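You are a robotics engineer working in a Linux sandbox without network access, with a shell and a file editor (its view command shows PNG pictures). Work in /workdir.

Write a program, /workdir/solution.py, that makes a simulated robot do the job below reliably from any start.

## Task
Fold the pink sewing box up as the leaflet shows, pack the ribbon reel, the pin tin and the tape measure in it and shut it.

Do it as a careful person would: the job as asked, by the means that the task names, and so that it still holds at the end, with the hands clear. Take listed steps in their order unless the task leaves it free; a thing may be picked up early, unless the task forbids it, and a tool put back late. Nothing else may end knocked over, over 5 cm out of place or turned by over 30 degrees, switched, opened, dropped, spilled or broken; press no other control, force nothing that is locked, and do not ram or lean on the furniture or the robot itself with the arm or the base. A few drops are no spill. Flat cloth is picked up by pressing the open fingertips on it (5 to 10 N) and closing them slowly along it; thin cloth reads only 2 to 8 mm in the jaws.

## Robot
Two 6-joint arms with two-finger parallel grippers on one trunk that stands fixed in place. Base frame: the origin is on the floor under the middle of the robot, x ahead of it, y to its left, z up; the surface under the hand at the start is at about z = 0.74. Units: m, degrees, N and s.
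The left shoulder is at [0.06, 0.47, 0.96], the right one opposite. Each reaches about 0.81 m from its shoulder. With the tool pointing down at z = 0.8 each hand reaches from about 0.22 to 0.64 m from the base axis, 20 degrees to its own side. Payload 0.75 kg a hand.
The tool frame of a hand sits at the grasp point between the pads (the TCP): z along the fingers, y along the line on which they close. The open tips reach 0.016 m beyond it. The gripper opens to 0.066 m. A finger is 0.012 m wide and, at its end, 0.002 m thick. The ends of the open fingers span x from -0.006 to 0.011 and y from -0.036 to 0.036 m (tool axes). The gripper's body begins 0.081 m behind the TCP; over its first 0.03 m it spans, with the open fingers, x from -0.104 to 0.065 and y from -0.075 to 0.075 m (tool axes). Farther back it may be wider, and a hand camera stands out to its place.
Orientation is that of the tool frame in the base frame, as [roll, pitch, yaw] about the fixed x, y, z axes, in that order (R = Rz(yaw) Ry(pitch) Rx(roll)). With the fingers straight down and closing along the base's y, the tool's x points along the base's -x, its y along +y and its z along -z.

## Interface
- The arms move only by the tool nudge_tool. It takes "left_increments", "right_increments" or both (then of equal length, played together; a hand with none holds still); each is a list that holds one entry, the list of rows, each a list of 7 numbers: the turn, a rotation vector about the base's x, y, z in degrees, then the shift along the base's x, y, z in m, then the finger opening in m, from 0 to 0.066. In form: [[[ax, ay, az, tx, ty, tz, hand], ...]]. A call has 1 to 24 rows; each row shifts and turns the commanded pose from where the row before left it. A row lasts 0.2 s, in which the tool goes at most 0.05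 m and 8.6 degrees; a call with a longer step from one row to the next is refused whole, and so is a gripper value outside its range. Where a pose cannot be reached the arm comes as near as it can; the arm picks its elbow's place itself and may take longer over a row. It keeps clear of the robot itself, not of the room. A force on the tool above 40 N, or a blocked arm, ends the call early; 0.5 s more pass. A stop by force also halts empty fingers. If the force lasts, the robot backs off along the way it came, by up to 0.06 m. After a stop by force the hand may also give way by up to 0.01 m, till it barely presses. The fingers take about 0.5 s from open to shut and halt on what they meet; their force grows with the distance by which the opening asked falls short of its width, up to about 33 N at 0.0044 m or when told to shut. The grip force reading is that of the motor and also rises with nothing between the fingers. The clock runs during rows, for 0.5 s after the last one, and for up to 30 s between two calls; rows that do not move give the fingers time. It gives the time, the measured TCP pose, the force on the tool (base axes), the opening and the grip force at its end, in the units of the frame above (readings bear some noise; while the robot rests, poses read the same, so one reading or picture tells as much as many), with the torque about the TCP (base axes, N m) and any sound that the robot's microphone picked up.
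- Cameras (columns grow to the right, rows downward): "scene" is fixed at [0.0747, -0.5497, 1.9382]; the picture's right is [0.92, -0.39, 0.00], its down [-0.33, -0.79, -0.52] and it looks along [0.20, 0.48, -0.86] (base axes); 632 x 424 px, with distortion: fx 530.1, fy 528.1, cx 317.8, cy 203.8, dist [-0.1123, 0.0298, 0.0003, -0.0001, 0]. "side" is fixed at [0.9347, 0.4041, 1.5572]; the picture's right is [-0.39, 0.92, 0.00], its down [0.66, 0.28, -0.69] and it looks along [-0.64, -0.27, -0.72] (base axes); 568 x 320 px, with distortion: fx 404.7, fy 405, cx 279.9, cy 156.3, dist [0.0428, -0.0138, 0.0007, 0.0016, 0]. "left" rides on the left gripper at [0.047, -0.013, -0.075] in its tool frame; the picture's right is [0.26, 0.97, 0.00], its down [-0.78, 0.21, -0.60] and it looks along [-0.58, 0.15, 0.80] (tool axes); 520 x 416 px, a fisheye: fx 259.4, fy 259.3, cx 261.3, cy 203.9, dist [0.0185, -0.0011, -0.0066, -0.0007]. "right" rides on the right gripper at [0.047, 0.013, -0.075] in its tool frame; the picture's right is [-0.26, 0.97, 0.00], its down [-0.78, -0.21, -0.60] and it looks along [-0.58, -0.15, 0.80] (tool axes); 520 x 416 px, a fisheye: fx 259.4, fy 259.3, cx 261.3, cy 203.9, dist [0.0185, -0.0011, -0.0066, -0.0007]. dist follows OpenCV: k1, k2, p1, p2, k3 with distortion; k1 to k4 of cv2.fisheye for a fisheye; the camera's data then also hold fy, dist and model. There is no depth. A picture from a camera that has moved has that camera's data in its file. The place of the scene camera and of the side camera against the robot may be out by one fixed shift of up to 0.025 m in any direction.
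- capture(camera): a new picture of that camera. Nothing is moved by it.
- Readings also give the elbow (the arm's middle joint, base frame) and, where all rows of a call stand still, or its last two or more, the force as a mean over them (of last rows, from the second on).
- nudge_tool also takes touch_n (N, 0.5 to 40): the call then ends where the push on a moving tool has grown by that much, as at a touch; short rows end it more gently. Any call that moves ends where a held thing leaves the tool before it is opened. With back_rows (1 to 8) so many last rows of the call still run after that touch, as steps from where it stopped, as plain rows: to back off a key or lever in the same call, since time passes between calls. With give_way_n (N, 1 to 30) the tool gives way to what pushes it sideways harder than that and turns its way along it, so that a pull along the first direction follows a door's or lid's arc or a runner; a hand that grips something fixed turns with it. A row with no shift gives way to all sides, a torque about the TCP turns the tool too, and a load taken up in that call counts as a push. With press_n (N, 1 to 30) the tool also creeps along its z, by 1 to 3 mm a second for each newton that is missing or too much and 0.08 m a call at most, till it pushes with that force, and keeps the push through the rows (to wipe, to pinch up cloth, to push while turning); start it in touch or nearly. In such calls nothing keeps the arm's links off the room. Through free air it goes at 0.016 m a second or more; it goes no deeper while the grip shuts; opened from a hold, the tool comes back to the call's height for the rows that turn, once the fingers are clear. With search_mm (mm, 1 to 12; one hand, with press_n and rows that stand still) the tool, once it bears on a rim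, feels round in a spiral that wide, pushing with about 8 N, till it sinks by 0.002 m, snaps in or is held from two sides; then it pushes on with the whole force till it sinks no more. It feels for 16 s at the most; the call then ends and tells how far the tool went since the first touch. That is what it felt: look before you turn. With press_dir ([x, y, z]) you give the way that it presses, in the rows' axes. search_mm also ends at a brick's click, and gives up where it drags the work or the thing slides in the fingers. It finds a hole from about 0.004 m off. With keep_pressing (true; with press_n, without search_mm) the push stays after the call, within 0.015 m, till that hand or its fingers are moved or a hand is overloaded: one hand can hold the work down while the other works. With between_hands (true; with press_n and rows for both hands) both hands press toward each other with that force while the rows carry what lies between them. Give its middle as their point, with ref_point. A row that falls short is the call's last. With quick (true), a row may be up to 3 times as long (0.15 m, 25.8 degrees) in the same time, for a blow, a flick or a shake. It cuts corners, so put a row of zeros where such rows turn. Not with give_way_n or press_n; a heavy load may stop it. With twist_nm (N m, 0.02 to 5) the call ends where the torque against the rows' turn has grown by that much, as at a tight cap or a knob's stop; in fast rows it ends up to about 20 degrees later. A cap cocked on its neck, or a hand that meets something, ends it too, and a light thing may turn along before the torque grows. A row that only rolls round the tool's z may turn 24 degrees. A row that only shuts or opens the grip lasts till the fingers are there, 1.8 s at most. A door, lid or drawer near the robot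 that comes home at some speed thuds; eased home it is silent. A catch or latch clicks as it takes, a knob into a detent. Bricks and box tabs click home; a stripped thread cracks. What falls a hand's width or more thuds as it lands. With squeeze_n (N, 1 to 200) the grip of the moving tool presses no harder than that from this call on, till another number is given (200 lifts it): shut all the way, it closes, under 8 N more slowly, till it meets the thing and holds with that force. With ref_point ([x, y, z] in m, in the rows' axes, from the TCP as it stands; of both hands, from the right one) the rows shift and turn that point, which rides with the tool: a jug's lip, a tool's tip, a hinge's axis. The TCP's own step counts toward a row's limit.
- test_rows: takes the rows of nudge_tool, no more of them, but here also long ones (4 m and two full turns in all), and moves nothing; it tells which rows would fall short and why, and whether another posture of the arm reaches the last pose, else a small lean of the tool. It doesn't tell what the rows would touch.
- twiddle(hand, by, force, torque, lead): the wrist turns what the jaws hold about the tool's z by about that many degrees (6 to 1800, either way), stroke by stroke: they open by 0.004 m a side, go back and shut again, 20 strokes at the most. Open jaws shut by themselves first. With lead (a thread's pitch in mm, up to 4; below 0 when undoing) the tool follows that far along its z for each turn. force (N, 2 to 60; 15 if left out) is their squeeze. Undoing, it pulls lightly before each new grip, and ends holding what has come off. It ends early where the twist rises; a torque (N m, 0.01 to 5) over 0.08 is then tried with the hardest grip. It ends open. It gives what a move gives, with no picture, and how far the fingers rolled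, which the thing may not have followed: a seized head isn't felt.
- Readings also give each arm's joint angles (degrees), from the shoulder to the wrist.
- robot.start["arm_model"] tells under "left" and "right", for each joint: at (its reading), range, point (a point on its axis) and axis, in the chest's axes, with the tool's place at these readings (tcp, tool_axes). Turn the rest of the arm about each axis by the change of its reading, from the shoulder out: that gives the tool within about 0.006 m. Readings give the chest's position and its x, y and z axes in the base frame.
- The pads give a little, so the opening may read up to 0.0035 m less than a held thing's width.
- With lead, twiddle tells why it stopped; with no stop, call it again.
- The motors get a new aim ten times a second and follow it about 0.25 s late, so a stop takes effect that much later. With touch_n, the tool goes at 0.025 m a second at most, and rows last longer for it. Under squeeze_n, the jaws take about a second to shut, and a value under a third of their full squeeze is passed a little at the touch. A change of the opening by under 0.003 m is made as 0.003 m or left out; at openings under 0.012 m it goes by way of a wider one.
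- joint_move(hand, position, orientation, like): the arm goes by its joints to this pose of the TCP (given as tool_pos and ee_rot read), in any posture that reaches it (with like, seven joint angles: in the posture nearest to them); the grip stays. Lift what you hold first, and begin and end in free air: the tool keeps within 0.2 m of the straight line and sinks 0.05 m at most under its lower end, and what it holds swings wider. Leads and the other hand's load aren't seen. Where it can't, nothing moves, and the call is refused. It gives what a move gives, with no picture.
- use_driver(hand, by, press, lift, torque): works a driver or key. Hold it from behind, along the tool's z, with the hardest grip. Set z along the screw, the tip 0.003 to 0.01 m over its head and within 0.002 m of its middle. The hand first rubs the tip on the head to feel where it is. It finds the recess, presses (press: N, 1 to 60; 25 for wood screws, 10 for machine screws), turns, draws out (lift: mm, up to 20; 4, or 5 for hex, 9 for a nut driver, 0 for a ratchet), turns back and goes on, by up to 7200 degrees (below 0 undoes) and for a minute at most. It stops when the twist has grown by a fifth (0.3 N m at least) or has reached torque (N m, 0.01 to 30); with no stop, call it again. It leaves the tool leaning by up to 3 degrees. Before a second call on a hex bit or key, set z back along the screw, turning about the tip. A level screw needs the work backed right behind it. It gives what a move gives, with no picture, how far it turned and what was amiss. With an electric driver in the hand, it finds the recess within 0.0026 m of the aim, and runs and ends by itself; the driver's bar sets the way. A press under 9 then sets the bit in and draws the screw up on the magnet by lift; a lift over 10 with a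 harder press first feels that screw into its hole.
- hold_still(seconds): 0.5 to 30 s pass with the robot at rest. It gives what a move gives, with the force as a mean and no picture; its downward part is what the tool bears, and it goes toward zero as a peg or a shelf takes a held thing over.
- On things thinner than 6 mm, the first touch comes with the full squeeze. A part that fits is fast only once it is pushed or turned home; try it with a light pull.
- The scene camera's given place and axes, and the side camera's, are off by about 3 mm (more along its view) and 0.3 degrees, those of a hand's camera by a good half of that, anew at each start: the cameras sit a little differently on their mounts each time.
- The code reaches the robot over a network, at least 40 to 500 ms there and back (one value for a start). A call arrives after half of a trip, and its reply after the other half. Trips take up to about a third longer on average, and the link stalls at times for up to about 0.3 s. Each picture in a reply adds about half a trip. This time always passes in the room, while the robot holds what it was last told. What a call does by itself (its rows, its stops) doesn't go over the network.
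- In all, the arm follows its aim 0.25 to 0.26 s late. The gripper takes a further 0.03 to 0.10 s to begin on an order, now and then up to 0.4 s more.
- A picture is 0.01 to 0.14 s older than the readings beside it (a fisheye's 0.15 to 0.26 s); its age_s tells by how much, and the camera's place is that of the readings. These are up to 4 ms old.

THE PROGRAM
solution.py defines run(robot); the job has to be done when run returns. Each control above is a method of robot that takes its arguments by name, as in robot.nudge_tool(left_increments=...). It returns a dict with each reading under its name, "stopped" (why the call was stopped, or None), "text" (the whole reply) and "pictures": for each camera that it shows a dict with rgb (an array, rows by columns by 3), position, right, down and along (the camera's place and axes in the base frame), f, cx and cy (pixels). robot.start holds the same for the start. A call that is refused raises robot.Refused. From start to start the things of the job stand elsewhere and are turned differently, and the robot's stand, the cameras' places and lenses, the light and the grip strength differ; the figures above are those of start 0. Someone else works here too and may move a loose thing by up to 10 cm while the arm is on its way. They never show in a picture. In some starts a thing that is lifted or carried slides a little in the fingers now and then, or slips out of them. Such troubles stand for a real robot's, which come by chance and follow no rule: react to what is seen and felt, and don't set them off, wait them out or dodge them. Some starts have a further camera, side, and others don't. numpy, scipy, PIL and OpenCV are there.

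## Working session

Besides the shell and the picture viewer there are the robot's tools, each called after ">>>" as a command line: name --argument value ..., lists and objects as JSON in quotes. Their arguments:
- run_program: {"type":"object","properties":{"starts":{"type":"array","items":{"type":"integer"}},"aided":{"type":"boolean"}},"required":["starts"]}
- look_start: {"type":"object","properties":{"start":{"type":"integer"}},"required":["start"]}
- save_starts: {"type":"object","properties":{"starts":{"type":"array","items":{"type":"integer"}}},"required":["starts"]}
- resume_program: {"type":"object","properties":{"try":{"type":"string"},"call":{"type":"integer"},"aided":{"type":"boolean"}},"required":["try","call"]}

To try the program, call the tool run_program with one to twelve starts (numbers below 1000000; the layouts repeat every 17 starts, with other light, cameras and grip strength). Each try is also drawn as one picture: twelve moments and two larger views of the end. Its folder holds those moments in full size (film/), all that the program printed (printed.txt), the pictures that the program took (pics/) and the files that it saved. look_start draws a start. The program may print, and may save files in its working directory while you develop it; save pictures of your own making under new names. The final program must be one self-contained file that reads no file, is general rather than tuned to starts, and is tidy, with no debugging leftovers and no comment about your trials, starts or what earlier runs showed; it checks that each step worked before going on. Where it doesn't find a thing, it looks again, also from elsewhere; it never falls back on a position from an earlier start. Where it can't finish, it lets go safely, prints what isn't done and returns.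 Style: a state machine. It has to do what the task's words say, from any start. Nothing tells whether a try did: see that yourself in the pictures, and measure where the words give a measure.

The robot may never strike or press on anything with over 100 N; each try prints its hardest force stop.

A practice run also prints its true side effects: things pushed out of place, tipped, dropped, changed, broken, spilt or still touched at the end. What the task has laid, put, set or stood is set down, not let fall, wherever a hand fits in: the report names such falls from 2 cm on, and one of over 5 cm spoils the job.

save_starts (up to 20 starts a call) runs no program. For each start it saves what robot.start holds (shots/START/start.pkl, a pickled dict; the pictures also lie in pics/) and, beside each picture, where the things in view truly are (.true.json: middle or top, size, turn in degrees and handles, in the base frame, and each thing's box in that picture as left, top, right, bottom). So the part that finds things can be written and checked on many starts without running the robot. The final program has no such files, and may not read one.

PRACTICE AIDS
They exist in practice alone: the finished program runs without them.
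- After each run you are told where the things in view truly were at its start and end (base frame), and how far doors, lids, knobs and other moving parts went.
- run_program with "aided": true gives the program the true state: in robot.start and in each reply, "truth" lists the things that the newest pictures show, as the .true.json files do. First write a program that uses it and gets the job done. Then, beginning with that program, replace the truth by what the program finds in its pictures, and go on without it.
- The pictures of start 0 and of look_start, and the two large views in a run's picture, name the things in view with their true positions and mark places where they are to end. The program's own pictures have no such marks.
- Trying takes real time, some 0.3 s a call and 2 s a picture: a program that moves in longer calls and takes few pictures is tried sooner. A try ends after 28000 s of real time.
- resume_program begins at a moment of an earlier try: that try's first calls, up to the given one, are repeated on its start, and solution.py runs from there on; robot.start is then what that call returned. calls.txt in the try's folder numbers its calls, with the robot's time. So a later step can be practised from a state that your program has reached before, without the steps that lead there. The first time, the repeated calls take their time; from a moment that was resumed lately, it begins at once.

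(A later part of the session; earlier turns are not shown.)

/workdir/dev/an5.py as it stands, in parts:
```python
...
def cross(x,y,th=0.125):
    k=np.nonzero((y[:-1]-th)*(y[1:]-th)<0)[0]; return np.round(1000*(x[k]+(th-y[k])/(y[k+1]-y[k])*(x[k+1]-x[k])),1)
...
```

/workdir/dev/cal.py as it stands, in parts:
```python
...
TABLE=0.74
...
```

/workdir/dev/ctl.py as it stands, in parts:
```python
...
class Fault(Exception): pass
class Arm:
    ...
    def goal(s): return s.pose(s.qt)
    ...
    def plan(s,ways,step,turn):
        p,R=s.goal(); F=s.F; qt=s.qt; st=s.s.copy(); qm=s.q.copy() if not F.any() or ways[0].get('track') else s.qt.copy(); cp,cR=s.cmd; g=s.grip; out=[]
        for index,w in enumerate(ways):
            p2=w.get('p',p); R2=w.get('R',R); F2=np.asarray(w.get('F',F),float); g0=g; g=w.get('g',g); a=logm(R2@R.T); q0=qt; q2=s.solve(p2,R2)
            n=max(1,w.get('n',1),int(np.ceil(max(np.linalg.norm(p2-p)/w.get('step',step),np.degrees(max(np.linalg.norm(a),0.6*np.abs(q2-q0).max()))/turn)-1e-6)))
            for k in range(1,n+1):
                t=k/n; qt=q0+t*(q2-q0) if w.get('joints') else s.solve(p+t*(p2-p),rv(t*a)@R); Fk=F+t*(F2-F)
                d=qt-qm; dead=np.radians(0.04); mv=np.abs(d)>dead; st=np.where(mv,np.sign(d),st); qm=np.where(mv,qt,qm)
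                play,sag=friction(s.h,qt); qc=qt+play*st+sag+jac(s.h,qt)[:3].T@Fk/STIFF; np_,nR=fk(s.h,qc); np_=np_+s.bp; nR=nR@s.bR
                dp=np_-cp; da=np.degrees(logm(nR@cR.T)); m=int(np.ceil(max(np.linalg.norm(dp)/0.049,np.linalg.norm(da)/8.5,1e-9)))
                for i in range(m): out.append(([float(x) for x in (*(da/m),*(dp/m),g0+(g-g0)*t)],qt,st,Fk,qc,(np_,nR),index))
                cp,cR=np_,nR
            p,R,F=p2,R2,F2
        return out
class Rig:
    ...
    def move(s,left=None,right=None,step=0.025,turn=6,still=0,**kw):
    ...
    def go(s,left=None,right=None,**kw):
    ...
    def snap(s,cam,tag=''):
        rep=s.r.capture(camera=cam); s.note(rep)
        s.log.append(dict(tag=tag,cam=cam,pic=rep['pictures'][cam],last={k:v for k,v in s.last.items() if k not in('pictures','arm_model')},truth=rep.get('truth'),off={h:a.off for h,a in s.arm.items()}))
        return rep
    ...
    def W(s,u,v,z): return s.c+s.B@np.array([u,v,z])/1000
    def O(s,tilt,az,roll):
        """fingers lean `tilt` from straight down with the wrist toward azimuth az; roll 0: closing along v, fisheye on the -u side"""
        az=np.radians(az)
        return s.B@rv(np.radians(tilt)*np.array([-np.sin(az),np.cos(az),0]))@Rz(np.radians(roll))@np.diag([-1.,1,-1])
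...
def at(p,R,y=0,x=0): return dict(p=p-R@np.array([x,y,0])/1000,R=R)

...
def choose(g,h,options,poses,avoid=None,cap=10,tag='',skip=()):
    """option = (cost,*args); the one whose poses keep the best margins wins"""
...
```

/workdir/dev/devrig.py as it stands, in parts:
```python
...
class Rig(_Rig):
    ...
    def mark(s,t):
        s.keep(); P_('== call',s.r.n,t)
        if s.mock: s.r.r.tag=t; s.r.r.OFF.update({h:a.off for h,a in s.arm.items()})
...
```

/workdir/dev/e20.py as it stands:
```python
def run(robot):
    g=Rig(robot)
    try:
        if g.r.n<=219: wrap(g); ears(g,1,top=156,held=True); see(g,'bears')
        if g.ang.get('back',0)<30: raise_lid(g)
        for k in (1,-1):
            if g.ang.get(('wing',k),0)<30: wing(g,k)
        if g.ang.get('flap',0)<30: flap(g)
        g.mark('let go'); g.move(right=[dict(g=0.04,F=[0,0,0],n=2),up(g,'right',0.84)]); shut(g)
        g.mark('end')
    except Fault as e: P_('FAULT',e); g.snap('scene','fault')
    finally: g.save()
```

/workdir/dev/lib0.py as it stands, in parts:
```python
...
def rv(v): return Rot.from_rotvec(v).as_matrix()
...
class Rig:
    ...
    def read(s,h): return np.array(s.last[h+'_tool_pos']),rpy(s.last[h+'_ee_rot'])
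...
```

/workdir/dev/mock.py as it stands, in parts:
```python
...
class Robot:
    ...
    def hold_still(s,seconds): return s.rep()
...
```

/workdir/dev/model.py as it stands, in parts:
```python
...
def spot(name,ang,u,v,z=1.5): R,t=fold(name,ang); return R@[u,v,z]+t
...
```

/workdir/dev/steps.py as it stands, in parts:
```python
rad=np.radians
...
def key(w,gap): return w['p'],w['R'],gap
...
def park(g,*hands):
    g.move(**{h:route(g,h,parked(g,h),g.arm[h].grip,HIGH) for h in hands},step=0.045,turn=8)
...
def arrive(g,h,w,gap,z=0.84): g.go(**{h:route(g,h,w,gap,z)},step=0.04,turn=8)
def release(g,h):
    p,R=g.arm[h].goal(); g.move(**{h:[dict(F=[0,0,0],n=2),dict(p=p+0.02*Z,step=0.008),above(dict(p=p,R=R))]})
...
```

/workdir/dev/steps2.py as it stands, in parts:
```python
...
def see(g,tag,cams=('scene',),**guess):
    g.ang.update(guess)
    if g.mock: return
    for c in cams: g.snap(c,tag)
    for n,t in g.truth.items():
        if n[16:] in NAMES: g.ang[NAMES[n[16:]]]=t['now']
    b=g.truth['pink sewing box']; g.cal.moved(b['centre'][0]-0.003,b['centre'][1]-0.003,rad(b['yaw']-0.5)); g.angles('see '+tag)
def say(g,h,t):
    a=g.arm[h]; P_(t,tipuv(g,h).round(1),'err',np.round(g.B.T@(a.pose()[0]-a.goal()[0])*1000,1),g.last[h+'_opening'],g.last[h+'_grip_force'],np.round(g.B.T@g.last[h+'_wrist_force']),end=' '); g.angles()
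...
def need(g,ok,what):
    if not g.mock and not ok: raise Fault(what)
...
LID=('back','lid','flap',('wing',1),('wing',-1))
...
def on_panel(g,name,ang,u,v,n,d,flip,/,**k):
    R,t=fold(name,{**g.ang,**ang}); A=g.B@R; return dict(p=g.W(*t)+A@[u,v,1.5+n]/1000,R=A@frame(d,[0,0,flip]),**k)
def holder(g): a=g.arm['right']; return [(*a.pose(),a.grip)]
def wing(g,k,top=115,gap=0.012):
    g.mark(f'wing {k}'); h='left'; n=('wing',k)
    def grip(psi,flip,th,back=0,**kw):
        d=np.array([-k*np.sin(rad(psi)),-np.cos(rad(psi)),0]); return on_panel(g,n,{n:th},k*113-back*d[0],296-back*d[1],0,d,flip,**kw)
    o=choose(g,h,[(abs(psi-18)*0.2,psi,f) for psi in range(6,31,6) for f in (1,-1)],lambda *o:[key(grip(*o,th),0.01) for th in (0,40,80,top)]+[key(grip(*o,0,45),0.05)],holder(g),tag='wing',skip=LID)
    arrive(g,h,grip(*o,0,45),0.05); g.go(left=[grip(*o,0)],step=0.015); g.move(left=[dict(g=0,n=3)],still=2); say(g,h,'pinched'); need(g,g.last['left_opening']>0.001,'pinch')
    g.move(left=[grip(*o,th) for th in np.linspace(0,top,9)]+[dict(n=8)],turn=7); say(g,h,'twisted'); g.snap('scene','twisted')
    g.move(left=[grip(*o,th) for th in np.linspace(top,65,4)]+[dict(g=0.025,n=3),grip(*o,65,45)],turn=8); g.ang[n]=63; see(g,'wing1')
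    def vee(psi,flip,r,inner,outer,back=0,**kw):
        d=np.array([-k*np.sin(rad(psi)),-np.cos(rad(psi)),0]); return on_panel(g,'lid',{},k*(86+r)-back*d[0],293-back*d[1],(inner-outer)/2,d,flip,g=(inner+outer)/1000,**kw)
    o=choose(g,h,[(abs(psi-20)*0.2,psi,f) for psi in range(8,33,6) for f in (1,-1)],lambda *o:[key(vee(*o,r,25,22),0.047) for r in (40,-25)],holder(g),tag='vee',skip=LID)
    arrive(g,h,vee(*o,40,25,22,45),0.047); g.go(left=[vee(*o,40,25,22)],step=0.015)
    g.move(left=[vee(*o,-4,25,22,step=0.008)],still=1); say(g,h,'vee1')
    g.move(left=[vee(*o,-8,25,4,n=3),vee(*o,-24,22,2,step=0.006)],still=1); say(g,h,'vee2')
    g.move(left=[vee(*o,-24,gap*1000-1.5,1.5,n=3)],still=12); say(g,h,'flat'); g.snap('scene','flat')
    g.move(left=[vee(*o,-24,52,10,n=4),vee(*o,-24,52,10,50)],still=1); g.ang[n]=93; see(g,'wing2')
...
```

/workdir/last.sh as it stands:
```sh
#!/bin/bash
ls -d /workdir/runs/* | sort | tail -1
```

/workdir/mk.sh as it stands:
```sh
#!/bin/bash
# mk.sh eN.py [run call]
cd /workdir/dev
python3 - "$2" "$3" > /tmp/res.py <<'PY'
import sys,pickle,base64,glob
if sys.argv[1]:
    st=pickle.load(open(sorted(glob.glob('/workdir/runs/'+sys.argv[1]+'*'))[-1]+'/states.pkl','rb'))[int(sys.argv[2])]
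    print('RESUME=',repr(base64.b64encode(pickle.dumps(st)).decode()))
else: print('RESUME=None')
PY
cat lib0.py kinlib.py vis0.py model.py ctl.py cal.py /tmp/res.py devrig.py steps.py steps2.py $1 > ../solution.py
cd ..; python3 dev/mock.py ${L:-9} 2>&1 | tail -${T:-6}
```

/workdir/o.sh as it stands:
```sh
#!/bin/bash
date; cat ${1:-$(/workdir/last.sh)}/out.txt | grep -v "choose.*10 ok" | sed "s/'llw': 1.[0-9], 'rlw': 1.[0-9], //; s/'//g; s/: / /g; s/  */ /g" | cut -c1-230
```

```bash
cd /workdir; ./o.sh | sed -E 's/(ls|rs|lfe|rfe) (8[89]|90)\.[0-9], //g' | tail -n +7
```

```text
roll [ 4.2 -84.9 45.4] err [-1.6 -1.7 -2.4] 0.038 0.7 [ -7. -10. 6.] {fw 85.0, wt 89.5, lbe 78.5, iw 12.9, rfe 94.7, rbe 67.1} [0.394, 0.067, 0.741] 8.0 0
over [ 3.6 -85.3 33.9] err [-2.2 -1.7 -0.8] 0.0322 0.2 [-4. -5. 8.] {fw 88.0, wt 97.2, lbe 78.5, iw 32.8, rbe 67.1} [0.394, 0.067, 0.741] 8.0 0
down [ 0.3 -84.9 6.2] err [-5.5 -1.8 -5.5] 0.0298 1.6 [-2. -1. 5.] {fw 88.6, wt 97.1, lbe 78.5, iw 57.5, rbe 67.1} [0.394, 0.067, 0.741] 8.0 0
== call 230 pinch
low [ 0.3 -84.9 6.2] err [-5.5 -1.8 -5.5] 0.0298 1.6 [-2. -1. 5.] {fw 88.6, wt 97.1, lbe 78.5, iw 57.5, rbe 67.1} [0.394, 0.067, 0.741] 8.0 0
shut [ 4.5 -93.6 6.3] err [-1.3 -3.5 -0. ] 0.0085 23.8 [ 5. 7. -5.] {fw 90.0, wt 70.5, lbe 78.5, iw 109.6, rbe 67.1} [0.395, 0.069, 0.741] 9.0 0
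 t=509.6 r p [ 4.5 -93.6 6.3] err [-1.3 -3.5 -0. ] [-0.7 0.1 0.5] F [ 4.7 7.3 -5.4] q [ 56 48 73 -11 45 56] o 0.0085
(slid, 12) [ 4.2 -93.3 5.2] err [-1.6 0.3 -2.6] 0.0086 12.9 [-0. 1. 11.] {fw 89.8, wt 75.9, lbe 78.5, iw 104.4, rbe 67.1} [0.395, 0.069, 0.741] 9.0 0
again [ 7. -93.7 28.6] err [ 1.2 -0.1 1.8] 0.0085 30.1 [11. 13. -0.] {fw 89.7, wt 79.8, lbe 78.5, iw 100.6, rbe 67.1} [0.395, 0.069, 0.741] 9.0 0
 TEXT [heard click, click]
(slid, 12) [ 1.2 -93.6 4.9] err [-4.6 -0. -2.9] 0.0088 10.3 [-1. 2. 15.] {fw 89.6, wt 81.5, lbe 78.5, iw 99.0, rbe 67.1} [0.395, 0.069, 0.741] 9.0 0
 see wrapped {fw 89.5, wt 81.3, lbe 78.5, iw 97.8, rbe 67.1} [0.395, 0.069, 0.741] 9.0 0
 see held {fw 89.7, wt 81.7, lbe 78.5, iw 98.8, rbe 67.1} [0.395, 0.069, 0.741] 9.0 0
== call 246 ears 1
ear t=538.2 l p [63.7 62.5 31.5] err [ 0.3 0.6 -0.1] [0.3 0. 0.3] F [-8.4 11. 2.4] q [39 38 88 2 45 -7] o 0.0
 {fw 89.8, wt 81.7, lbe 78.5, iw 98.8, rbe 147.8} [0.395, 0.069, 0.741] 9.0 0
 off {fw 89.8, wt 81.7, lbe 78.5, iw 98.8, rbe 87.0} [0.395, 0.069, 0.741] 9.0 0
ear t=553.8 l p [-62.1 62.5 33.4] err [1.2 0.2 1.3] [-0. 0. 0.2] F [-4. 10.8 3. ] q [ 53 26 113 -2 28 9] o 0.0
 {fw 89.8, wt 81.7, lbe 157.6, iw 98.8, rbe 86.9} [0.395, 0.069, 0.741] 9.0 0
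 off {fw 89.7, wt 81.7, lbe 93.7, iw 98.8, rbe 86.9} [0.395, 0.069, 0.741] 9.0 0
 see bears {fw 89.7, wt 81.7, lbe 93.7, iw 98.8, rbe 86.9} [0.395, 0.069, 0.741] 9.0 0
== call 258 raise
tilted [ 1.4 -99.5 21.2] err [-1.2 -1.3 0.6] 0.0085 29.1 [ 9. 12. -2.] {fw 89.6, wt 81.7, lbe 93.7, iw 98.8, bw -2.3, rbe 86.9} [0.395, 0.067, 0.752] 8.0 6
under [-24.3 23.4] dz 0 F [ 0. 2. -8.] {fw 89.6, wt 81.7, lbe 93.7, iw 98.8, bw 15.9, rbe 86.9} [0.397, 0.065, 0.752] 8.0 6
30 [-50.8 124. ] dz 0 F [ 0. 1. -8.] {fw 90.5, wt 81.8, lbe 93.7, iw 98.7, bw 18.8, ld 14.1, llw 1.3, lf 1.9, rlw 1.3, rbe 86.9} [0.397, 0.065, 0.742] 8.0 0
106 [-363.1 248.3] dz 0 F [-6. 12. -3.] {fw 90.2, wt 81.8, lbe 93.7, iw 98.7, bw 90.5, ld 23.2, llw 1.3, lf 1.9, rlw 1.3, rbe 86.9} [0.397, 0.065, 0.742] 8.0 0
off [-94.2 180.1] dz 0 F [ 3. -3. 4.] {fw 90.1, wt 81.9, lbe 93.7, iw 98.7, bw 38.7, ld 8.3, llw 1.3, lf 1.5, rlw 1.3, rbe 86.9} [0.397, 0.065, 0.741] 8.0 0
 see raised2 {fw 90.1, wt 81.9, lbe 93.7, iw 98.7, bw 38.7, ld 8.3, llw 1.3, lf 1.5, rlw 1.3, rbe 87.0} [0.397, 0.065, 0.741] 8.0 0
== call 271 wing 1
pinched [114.5 236.7 142.7] err [ 1.5 -0.8 0.6] 0.002 29.8 [ 6. -1. -0.] {fw 90.1, wt 81.9, lbe 93.7, iw 98.7, bw 39.4, ld 8.2, llw 1.3, lf 1.4, rbe 87.0} [0.397, 0.066, 0.741] 8.0 0
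twisted [ 76.6 220.2 159.5] err [2. 0.7 0.7] 0.002 30.3 [11. -1. -1.] {fw 90.1, wt 81.9, lbe 93.7, iw 98.7, bw 40.2, ld 7.6, llw 1.3, lf 1.4, rlw 114.3, rbe 87.0} [0.396, 0.066, 0.741] 8.0 0
 see wing1 {fw 90.0, wt 81.9, lbe 93.7, iw 98.7, bw 38.6, ld 8.3, llw 1.3, lf 1.4, rlw 62.5, rbe 87.0} [0.396, 0.066, 0.741] 8.0 0
vee1 [ 84.1 235.2 142.2] err [2.1 0.7 1.5] 0.0472 0.0 [15. -0. -3.] {fw 90.1, wt 81.9, lbe 93.7, iw 98.7, bw 46.7, ld 8.8, llw 1.3, lf 1.4, rlw 66.2, rbe 87.0} [0.391, 0.067, 0.741] 11.0 0
vee2 [ 64.5 228.4 147.8] err [2.5 0.1 1.2] 0.023 0.1 [14. -1. -3.] {fw 90.1, wt 81.9, lbe 93.7, iw 98.6, bw 46.2, ld 9.0, llw 1.3, lf 1.4, rlw 62.7, rbe 86.9} [0.385, 0.067, 0.741] 14.0 0
flat [ 61.6 232.2 142.6] err [-0.4 -0.1 -0.1] 0.0118 0.0 [2. 0. 4.] {fw 90.1, wt 81.9, lbe 93.7, iw 98.6, bw 44.8, ld 9.0, llw 1.3, lf 1.3, rlw 62.6, rbe 86.9} [0.385, 0.067, 0.741] 14.0 0
 see wing2 {fw 90.0, wt 81.9, lbe 93.6, iw 98.6, bw 36.6, ld 7.8, llw 1.3, lf 1.3, rlw 62.5, rbe 86.9} [0.386, 0.068, 0.741] 13.0 0
== call 290 wing -1
pinched [-114.2 243.2 135.8] err [-1.2 -0.3 -0.1] 0.002 29.9 [ 4. -7. 0.] {fw 90.1, wt 81.9, lbe 93.6, iw 98.6, bw 36.1, ld 7.9, lf 1.3, rlw 62.5, rbe 86.9} [0.387, 0.068, 0.742] 12.0 0
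twisted [-74.1 225.9 152.9] err [ 0.5 -0.5 -0.4] 0.002 30.0 [-5. 1. -2.] {fw 90.1, wt 81.9, lbe 93.6, iw 98.6, bw 32.4, ld 10.1, llw 111.8, lf 1.3, rlw 62.5, rbe 86.9} [0.386, 0.068, 0.742] 13
 see wing1 {fw 90.1, wt 81.9, lbe 93.6, iw 98.6, bw 34.6, ld 7.9, llw 60.5, lf 1.3, rlw 62.5, rbe 86.9} [0.387, 0.068, 0.741] 12.0 0
vee1 [-83.8 245.2 128.1] err [-1.8 0.6 -1.9] 0.0468 0.1 [-6. 1. -1.] {fw 90.4, wt 81.9, lbe 93.6, iw 98.6, bw 5.8, ld 15.3, llw 47.3, lf 1.3, rlw 62.5, rbe 86.9} [0.389, 0.066, 0.741] 13.0 0
vee2 [-63.5 239.6 135.4] err [-1.5 0.7 -0.8] 0.0254 0.0 [-8. 1. 1.] {fw 90.4, wt 81.9, lbe 93.6, iw 98.6, bw 5.8, ld 15.3, llw 47.3, lf 1.3, rlw 62.5, rbe 86.9} [0.389, 0.066, 0.741] 13.0 0
flat [-63.1 242.8 131.6] err [-1.1 0.2 -0.6] 0.0123 0.1 [-0. -3. 6.] {fw 90.3, wt 81.9, lbe 93.6, iw 98.6, bw 5.8, ld 15.3, llw 47.3, lf 1.3, rlw 62.5, rbe 86.9} [0.389, 0.066, 0.741] 12.0 0
 see wing2 {fw 90.3, wt 81.9, lbe 93.6, iw 98.6, bw 5.8, ld 15.3, llw 47.3, lf 1.3, rlw 62.5, rbe 86.9} [0.389, 0.066, 0.741] 12.0 0
== call 313 flap
pinched [ -0.8 338.8 80.1] err [-0.8 -0.9 -1.4] 0.002 30.3 [4. 3. 0.] {fw 90.3, wt 81.9, lbe 93.6, iw 98.6, bw 5.9, ld 14.6, llw 47.3, lf 1.1, rlw 62.5, rbe 86.9} [0.39, 0.066, 0.741] 12.0 0
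twisted [ 1.1 258.5 153.5] err [ 1.1 -0.7 0.4] 0.002 29.7 [-5. 9. 1.] {fw 90.1, wt 82.0, lbe 93.6, iw 98.6, bw 19.0, ld 22.4, llw 47.3, lf 108.0, rlw 62.5, rbe 86.9} [0.391, 0.067, 0.741] 11.0
 see flap1 {fw 90.2, wt 82.0, lbe 93.6, iw 98.6, bw 1.2, ld 16.6, llw 47.3, lf 58.5, rlw 62.4, rbe 86.9} [0.39, 0.067, 0.741] 12.0 0
 choose vee left [-1] 3 table
vee1 [ -0.3 312.3 57.1] err [-0.3 0.1 -0.2] 0.0478 0.0 [4. 3. 2.] {fw 90.2, wt 82.0, lbe 93.6, iw 98.6, bw 7.1, ld 18.7, llw 47.4, lf 58.5, rlw 62.4, rbe 86.9} [0.39, 0.067, 0.741] 11.0 0
vee2 [ -0.6 289.4 58.9] err [-0.6 0.8 0.2] 0.0248 0.1 [4. 1. 3.] {fw 90.2, wt 82.0, lbe 93.6, iw 98.6, bw 10.5, ld 17.2, llw 47.4, lf 58.5, rlw 62.4, rbe 86.9} [0.391, 0.067, 0.741] 11.0 0
flat [ -1.7 290.7 50.2] err [-1.7 -0.5 -0.5] 0.006 0.0 [-5. -2. 7.] {fw 90.2, wt 82.0, lbe 93.6, iw 98.6, bw 10.5, ld 17.2, llw 47.4, lf 58.5, rlw 62.4, rbe 86.9} [0.391, 0.067, 0.741] 11.0 0
 see flap2 {fw 90.2, wt 82.0, lbe 93.6, iw 98.6, bw 9.4, ld 16.8, llw 47.4, lf 58.4, rlw 62.4, rbe 86.9} [0.391, 0.067, 0.741] 11.0 0
== call 333 let go
== call 334 shut
stop [ -0.2 -94.3 52.2] err [-0.2 0.2 -1.2] 0.0 22.7 [11. 5. 18.] {fw 89.5, wt 81.4, lbe 93.6, iw 97.6, bw 9.4, ld 16.8, llw 47.4, lf 58.4, rlw 62.4, rbe 86.9} [0.391, 0.067, 0.741] 11.0 0
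 TEXT [stopped in row 22 (left hand) the force on the tool passed its limit at 89 N (the readings are from after the stop); the commanded pose is now the measured one]
 STOP stopped in row 22 (left hand) the force on the tool passed its limit at 89 N (the readings are from after the stop); the commanded pose is now the measured one
FAULT stopped in row 22 (left hand) the force on the tool passed its limit at 89 N (the readings are from after the stop); the commanded pose is now the measured one
```

```bash
cd /workdir/dev; python3 - <<'EOF'
s=open('ctl.py').read()
s=s.replace("            n=max(1,w.get('n',1)","            if p2[2]-abs(R2[2,1])*g/2-abs(R2[2,0])*0.006<TABLE-0.006: raise Fault('below the table')\n            n=max(1,w.get('n',1)")
open('ctl.py','w').write(s)
s=open('steps2.py').read()
a=s.index("def wing(g,k")
s=s[:a]+'''def wing(g,k,top=152):
    g.mark(f'wing {k}'); h='left'; n=('wing',k)
    def grip(psi,flip,th,back=0,**kw):
        d=np.array([-k*np.sin(rad(psi)),-np.cos(rad(psi)),0]); return on_panel(g,n,{n:th},k*114-back*d[0],296-back*d[1],0,d,flip,**kw)
    o=choose(g,h,[(abs(psi-36)*0.5,psi,f) for psi in range(24,49,4) for f in (1,-1)],lambda *o:[key(grip(*o,th),0.01) for th in (0,40,80,120,top)]+[key(grip(*o,0,35),0.05)],holder(g),tag='wing',skip=LID)
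    arrive(g,h,grip(*o,0,35),0.05); g.go(left=[grip(*o,0)],step=0.015); g.move(left=[dict(g=0,n=3)],still=2); say(g,h,'pinched'); need(g,g.last['left_opening']>0.001,'pinch')
    g.move(left=[grip(*o,th) for th in np.linspace(0,130,9)]+[dict(n=2)],turn=7); say(g,h,130)
    for th in (140,146,top): g.move(left=[grip(*o,th)],turn=3,still=4); say(g,h,th)
    g.snap('scene','twisted'); g.r.hold_still(seconds=4); g.snap('left','twisted'); say(g,h,'held')
    g.move(left=[grip(*o,th) for th in np.linspace(top,88,5)]+[dict(g=0.02,n=3),grip(*o,88,40)],turn=8); g.ang[n]=88; see(g,'wing1')
def flap(g,top=122):
    g.mark('flap'); h='left'; b0=g.ang['back']; l0=g.ang['lid']; d=[0,-1,0]
    def grip(u,flip,low,th,back=0,f=None,**kw):
        f=th/top if f is None else f; return on_panel(g,'flap',{'flap':th,'back':b0+(low-b0)*f,'lid':l0+3*f},u,354+back,0,d,flip,**kw)
    o=choose(g,h,[(abs(low-22)*0.1,0,f,low) for low in range(10,40,4) for f in (1,-1)],lambda *o:[key(grip(*o,th),0.01) for th in (0,40,80,top)]+[key(grip(*o,0,35),0.05)],holder(g),tag='flap',skip=LID)
    arrive(g,h,grip(*o,0,35),0.05); g.go(left=[grip(*o,0)],step=0.015); g.move(left=[dict(g=0,n=3)],still=2); say(g,h,'pinched'); need(g,g.last['left_opening']>0.001,'pinch')
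    g.move(left=[grip(*o,th) for th in np.linspace(0,top,9)]+[dict(n=15)],turn=7); say(g,h,'twisted'); g.snap('scene','twisted')
    g.move(left=[grip(*o,98,0,0.5),grip(*o,72,0,0),dict(g=0.02,n=3),grip(*o,72,35,0)],turn=8); see(g,'flap1',flap=70)
def shut(g,N=14,top=62):
    g.mark('shut'); b0,l0=g.ang['back'],g.ang['lid']; V=g.B[:,1]; dz=g.dz['right']
    def tilted(out,t): return rv(rad(out)*np.cross(Z,V))@g.O(t,180,0)
    def push(u,out,t,a,**k):
        b=min(a-l0,90); A={'back':b,'lid':a-b}; o=rad(out-23)
        p=spot('lid',A,u,329,0)+25*np.array([0,-np.sin(o),-np.cos(o)]) if a<113-out else spot('lid',A,u,146.2+np.interp(a,[100,150],[158,100]),0)
        return dict(at(g.W(*p)+0.002*V,tilted(out,t),0,6*(t>0)),**k)
    def poses(*o): return [key(push(*o,a),0) for a in (b0+l0-8,90,120,90+top)]
    o=choose(g,'left',[(abs(out-42)*0.2+abs(t-15)*0.05+abs(u)*0.03,u,out,t) for u in (0,20,40) for out in (36,42,48) for t in range(0,41,5)],poses,tag='push',skip=LID)
    def stop(u,out,t): return at(g.W(u,-92.5,53+dz),tilted(-out,t),0,6*(t>0))
    so=choose(g,'right',[(abs(out-48)*0.2+abs(t-10)*0.03+abs(u)*0.03,u,out,t) for u in (0,-20) for out in (44,48,52) for t in range(0,41,5)],lambda *o:[key(stop(*o),0)],poses(*o)[2:],tag='stop',skip=('front','top','inner',('fear',1),('fear',-1))); w=stop(*so)
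    arrive(g,'right',dict(w,p=w['p']+0.012*Z),0); g.move(right=[dict(w,step=0.004),dict(F=-N*Z,n=2)],still=1); say(g,'right','stop')
    w=push(*o,b0+l0-3); arrive(g,'left',dict(w,p=w['p']+0.03*V),0); g.move(left=[w],step=0.015)
    for lo,hi in ((b0+l0,95),(95,120),(120,132),(132,140),(140,90+top)):
        g.move(left=[push(*o,a,step=0.015) for a in np.linspace(lo,hi,6)[1:]],still=1); say(g,'left',hi); g.snap('right',f'shut{hi}'); g.snap('scene',f'shut{hi}')
    g.ang.update(back=90,lid=top); g.mark('tuck'); tuck(g,o[2],so[2])
def tuck(g,tl,t):
    V=g.B[:,1]; dz=g.dz['right']; f0=g.ang['flap']; l0=g.ang['lid']
    def tilted(out,t): return rv(rad(out)*np.cross(Z,V))@g.O(t,180,0)
    def span(a,b,**k):
        d=a-b; return dict(at(g.W(*(a+b)/2)+dz*Z/1000,tilted(-np.degrees(np.arctan2(d[2],d[1])),t),0,6*(t>0)),g=np.linalg.norm(d)/1000,**k)
    def both(lid,flap,**k): A=dict(back=90,lid=lid,flap=flap); return span(spot('lid',A,0,329-22,-0.5),spot('flap',A,0,329+25,0),**k)
    p,R=g.arm['right'].goal(); w=both(l0-8,f0-22)
    g.move(right=[dict(F=[0,0,0],n=2),dict(p=p-0.05*R[:,2]),dict(w,p=w['p']-0.05*V+0.02*Z),dict(p=w['p']+0.01*Z),w,both(l0+4,f0-15,step=0.008)],still=1); say(g,'right','on lid')
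    g.move(left=[dict(p=g.arm['left'].goal()[0]+0.025*Z),at(g.W(0,130,80),tilted(22,tl),0,6*(tl>0)),at(g.W(0,125,32),tilted(22,tl),0,6*(tl>0))]); see(g,'handed',('scene','left','right'))
    g.go(left=[at(g.W(0,101,32),tilted(22,tl),0,6*(tl>0))],step=0.008); say(g,'left','behind')
    g.move(right=[both(l0+4,f,F=V*n,step=0.005) for f,n in ((f0,1),(85,4),(108,8))],left=[dict(F=-7*V,n=8)],turn=4,still=1); say(g,'right','bent'); g.snap('scene','bent')
    g.move(right=[both(a,108,step=0.006) for a in (72,77,81.5)],still=1); say(g,'right','tucked'); g.snap('scene','tucked'); g.snap('right','tucked')
    def last(lid,**k): return span(spot('lid',dict(back=90,lid=lid),0,329-22,-0.5),np.array([0,-108,56]),**k)
    g.move(right=[last(82,F=[0,0,0],n=3),last(90,F=-6*Z,step=0.004),dict(F=-14*Z,n=2)],left=[dict(F=-3*V,n=3)],still=3); say(g,'right','pressed'); g.r.hold_still(seconds=6)
    g.move(left=[dict(F=[0,0,0]),dict(p=g.arm['left'].goal()[0]+0.02*V)]); release(g,'right'); g.ang.update(lid=90,flap=90); park(g,'left','right'); see(g,'shut',('scene','left','right'))
    g.r.hold_still(seconds=10); see(g,'later')
'''
open('steps2.py','w').write(s)
EOF
cd ..; L=15 T=40 ./mk.sh e20.py 035 271; grep -E "choose|FAULT" /tmp/mock/out.txt
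```

```text
[]
Traceback (most recent call last):
  File "/workdir/dev/mock.py", line 53, in <module>
    r=Robot(int(i)%17); r.mock=True; r.OFF=OFF; M['run'](r); print('start',i,'calls',r.n,'time',r.cur['time_s'])
                                                ~~~~~~~~^^^
  File "/workdir/solution.py", line 667, in run
    g.mark('let go'); g.move(right=[dict(g=0.04,F=[0,0,0],n=2),up(g,'right',0.84)]); shut(g)
                                                                                     ~~~~^^^
  File "/workdir/solution.py", line 642, in shut
    g.ang.update(back=90,lid=top); g.mark('tuck'); tuck(g,o[2],so[2])
                                                   ~~~~^^^^^^^^^^^^^^
  File "/workdir/solution.py", line 650, in tuck
    g.move(right=[dict(F=[0,0,0],n=2),dict(p=p-0.05*R[:,2]),dict(w,p=w['p']-0.05*V+0.02*Z),dict(p=w['p']+0.01*Z),w,both(l0+4,f0-15,step=0.008)],still=1); say(g,'right','on lid')
    ~~~~~~^^^^^^^^^^^^^^^^^^^^^^^^^^^^^^^^^^^^^^^^^^^^^^^^^^^^^^^^^^^^^^^^^^^^^^^^^^^^^^^^^^^^^^^^^^^^^^^^^^^^^^^^^^^^^^^^^^^^^^^^^^^^^^^^^^^^^^^^^^^^^^
  File "/workdir/solution.py", line 376, in move
    def move(s,*a,**k): r=super().move(*a,**k); s.keep(); return r
                          ~~~~~~~~~~~~^^^^^^^^
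  File "/workdir/solution.py", line 218, in move
    pl={h:s.arm[h].plan(w,step,turn) for h,w in (('left',left),('right',right)) if w}
          ~~~~~~~~~~~~~^^^^^^^^^^^^^
  File "/workdir/solution.py", line 197, in plan
    p2=w.get('p',p); R2=w.get('R',R); F2=np.asarray(w.get('F',F),float); g0=g; g=w.get('g',g); a=logm(R2@R.T); q0=qt; q2=s.solve(p2,R2)
                                                                                                                         ~~~~~~~^^^^^^^
  File "/workdir/solution.py", line 192, in solve
    if q is None: raise RuntimeError(f'{s.h} out of reach {p}')
                  ^^^^^^^^^^^^^^^^^^^^^^^^^^^^^^^^^^^^^^^^^^^^^
RuntimeError: right out of reach [0.4069 0.0091 0.9033]
  choose wing left [28 -1] 10 ok
  choose wing left [36  1] 10 ok
  choose flap left [ 0 -1 22] 10 ok
  choose push left [ 0 42 10] 10 ok
  choose stop right [ 0 48 10] 10 ok
```

```bash
cd /workdir; ls; wc -l dev/*.py *.py; cat mk.sh o.sh
```

```text
dev
last.sh
mk.sh
o.sh
pics
runs
sheet.py
shots
solution.py
start0
v
zoom.py
    26 dev/an10.py
     9 dev/an11.py
    20 dev/an12.py
    10 dev/an13.py
    28 dev/an2.py
    10 dev/an3.py
    22 dev/an4.py
    14 dev/an5.py
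    11 dev/an6.py
    30 dev/an7.py
    24 dev/an8.py
    17 dev/an9.py
    51 dev/cal.py
   137 dev/ctl.py
    24 dev/devrig.py
    25 dev/e1.py
    23 dev/e10.py
    11 dev/e11.py
    24 dev/e12.py
    30 dev/e13.py
    18 dev/e14.py
     8 dev/e15.py
     6 dev/e16.py
     8 dev/e17.py
    20 dev/e18.py
    22 dev/e19.py
    28 dev/e2.py
    12 dev/e20.py
    21 dev/e3.py
    23 dev/e4.py
    25 dev/e5.py
    28 dev/e6.py
    33 dev/e7.py
    39 dev/e8.py
     9 dev/e9.py
    18 dev/flap.py
    12 dev/kin.py
    30 dev/kinlib.py
    55 dev/lib0.py
    53 dev/mock.py
    28 dev/model.py
   137 dev/steps.py
   139 dev/steps2.py
    29 dev/util.py
    56 dev/vis0.py
     9 sheet.py
   670 solution.py
     8 zoom.py
  2090 total
#!/bin/bash
# mk.sh eN.py [run call]
cd /workdir/dev
python3 - "$2" "$3" > /tmp/res.py <<'PY'
import sys,pickle,base64,glob
if sys.argv[1]:
    st=pickle.load(open(sorted(glob.glob('/workdir/runs/'+sys.argv[1]+'*'))[-1]+'/states.pkl','rb'))[int(sys.argv[2])]
    print('RESUME=',repr(base64.b64encode(pickle.dumps(st)).decode()))
else: print('RESUME=None')
PY
cat lib0.py kinlib.py vis0.py model.py ctl.py cal.py /tmp/res.py devrig.py steps.py steps2.py $1 > ../solution.py
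cd ..; python3 dev/mock.py ${L:-9} 2>&1 | tail -${T:-6}
#!/bin/bash
date; cat ${1:-$(/workdir/last.sh)}/out.txt | grep -v "choose.*10 ok" | sed "s/'llw': 1.[0-9], 'rlw': 1.[0-9], //; s/'//g; s/: / /g; s/  */ /g" | cut -c1-230
```

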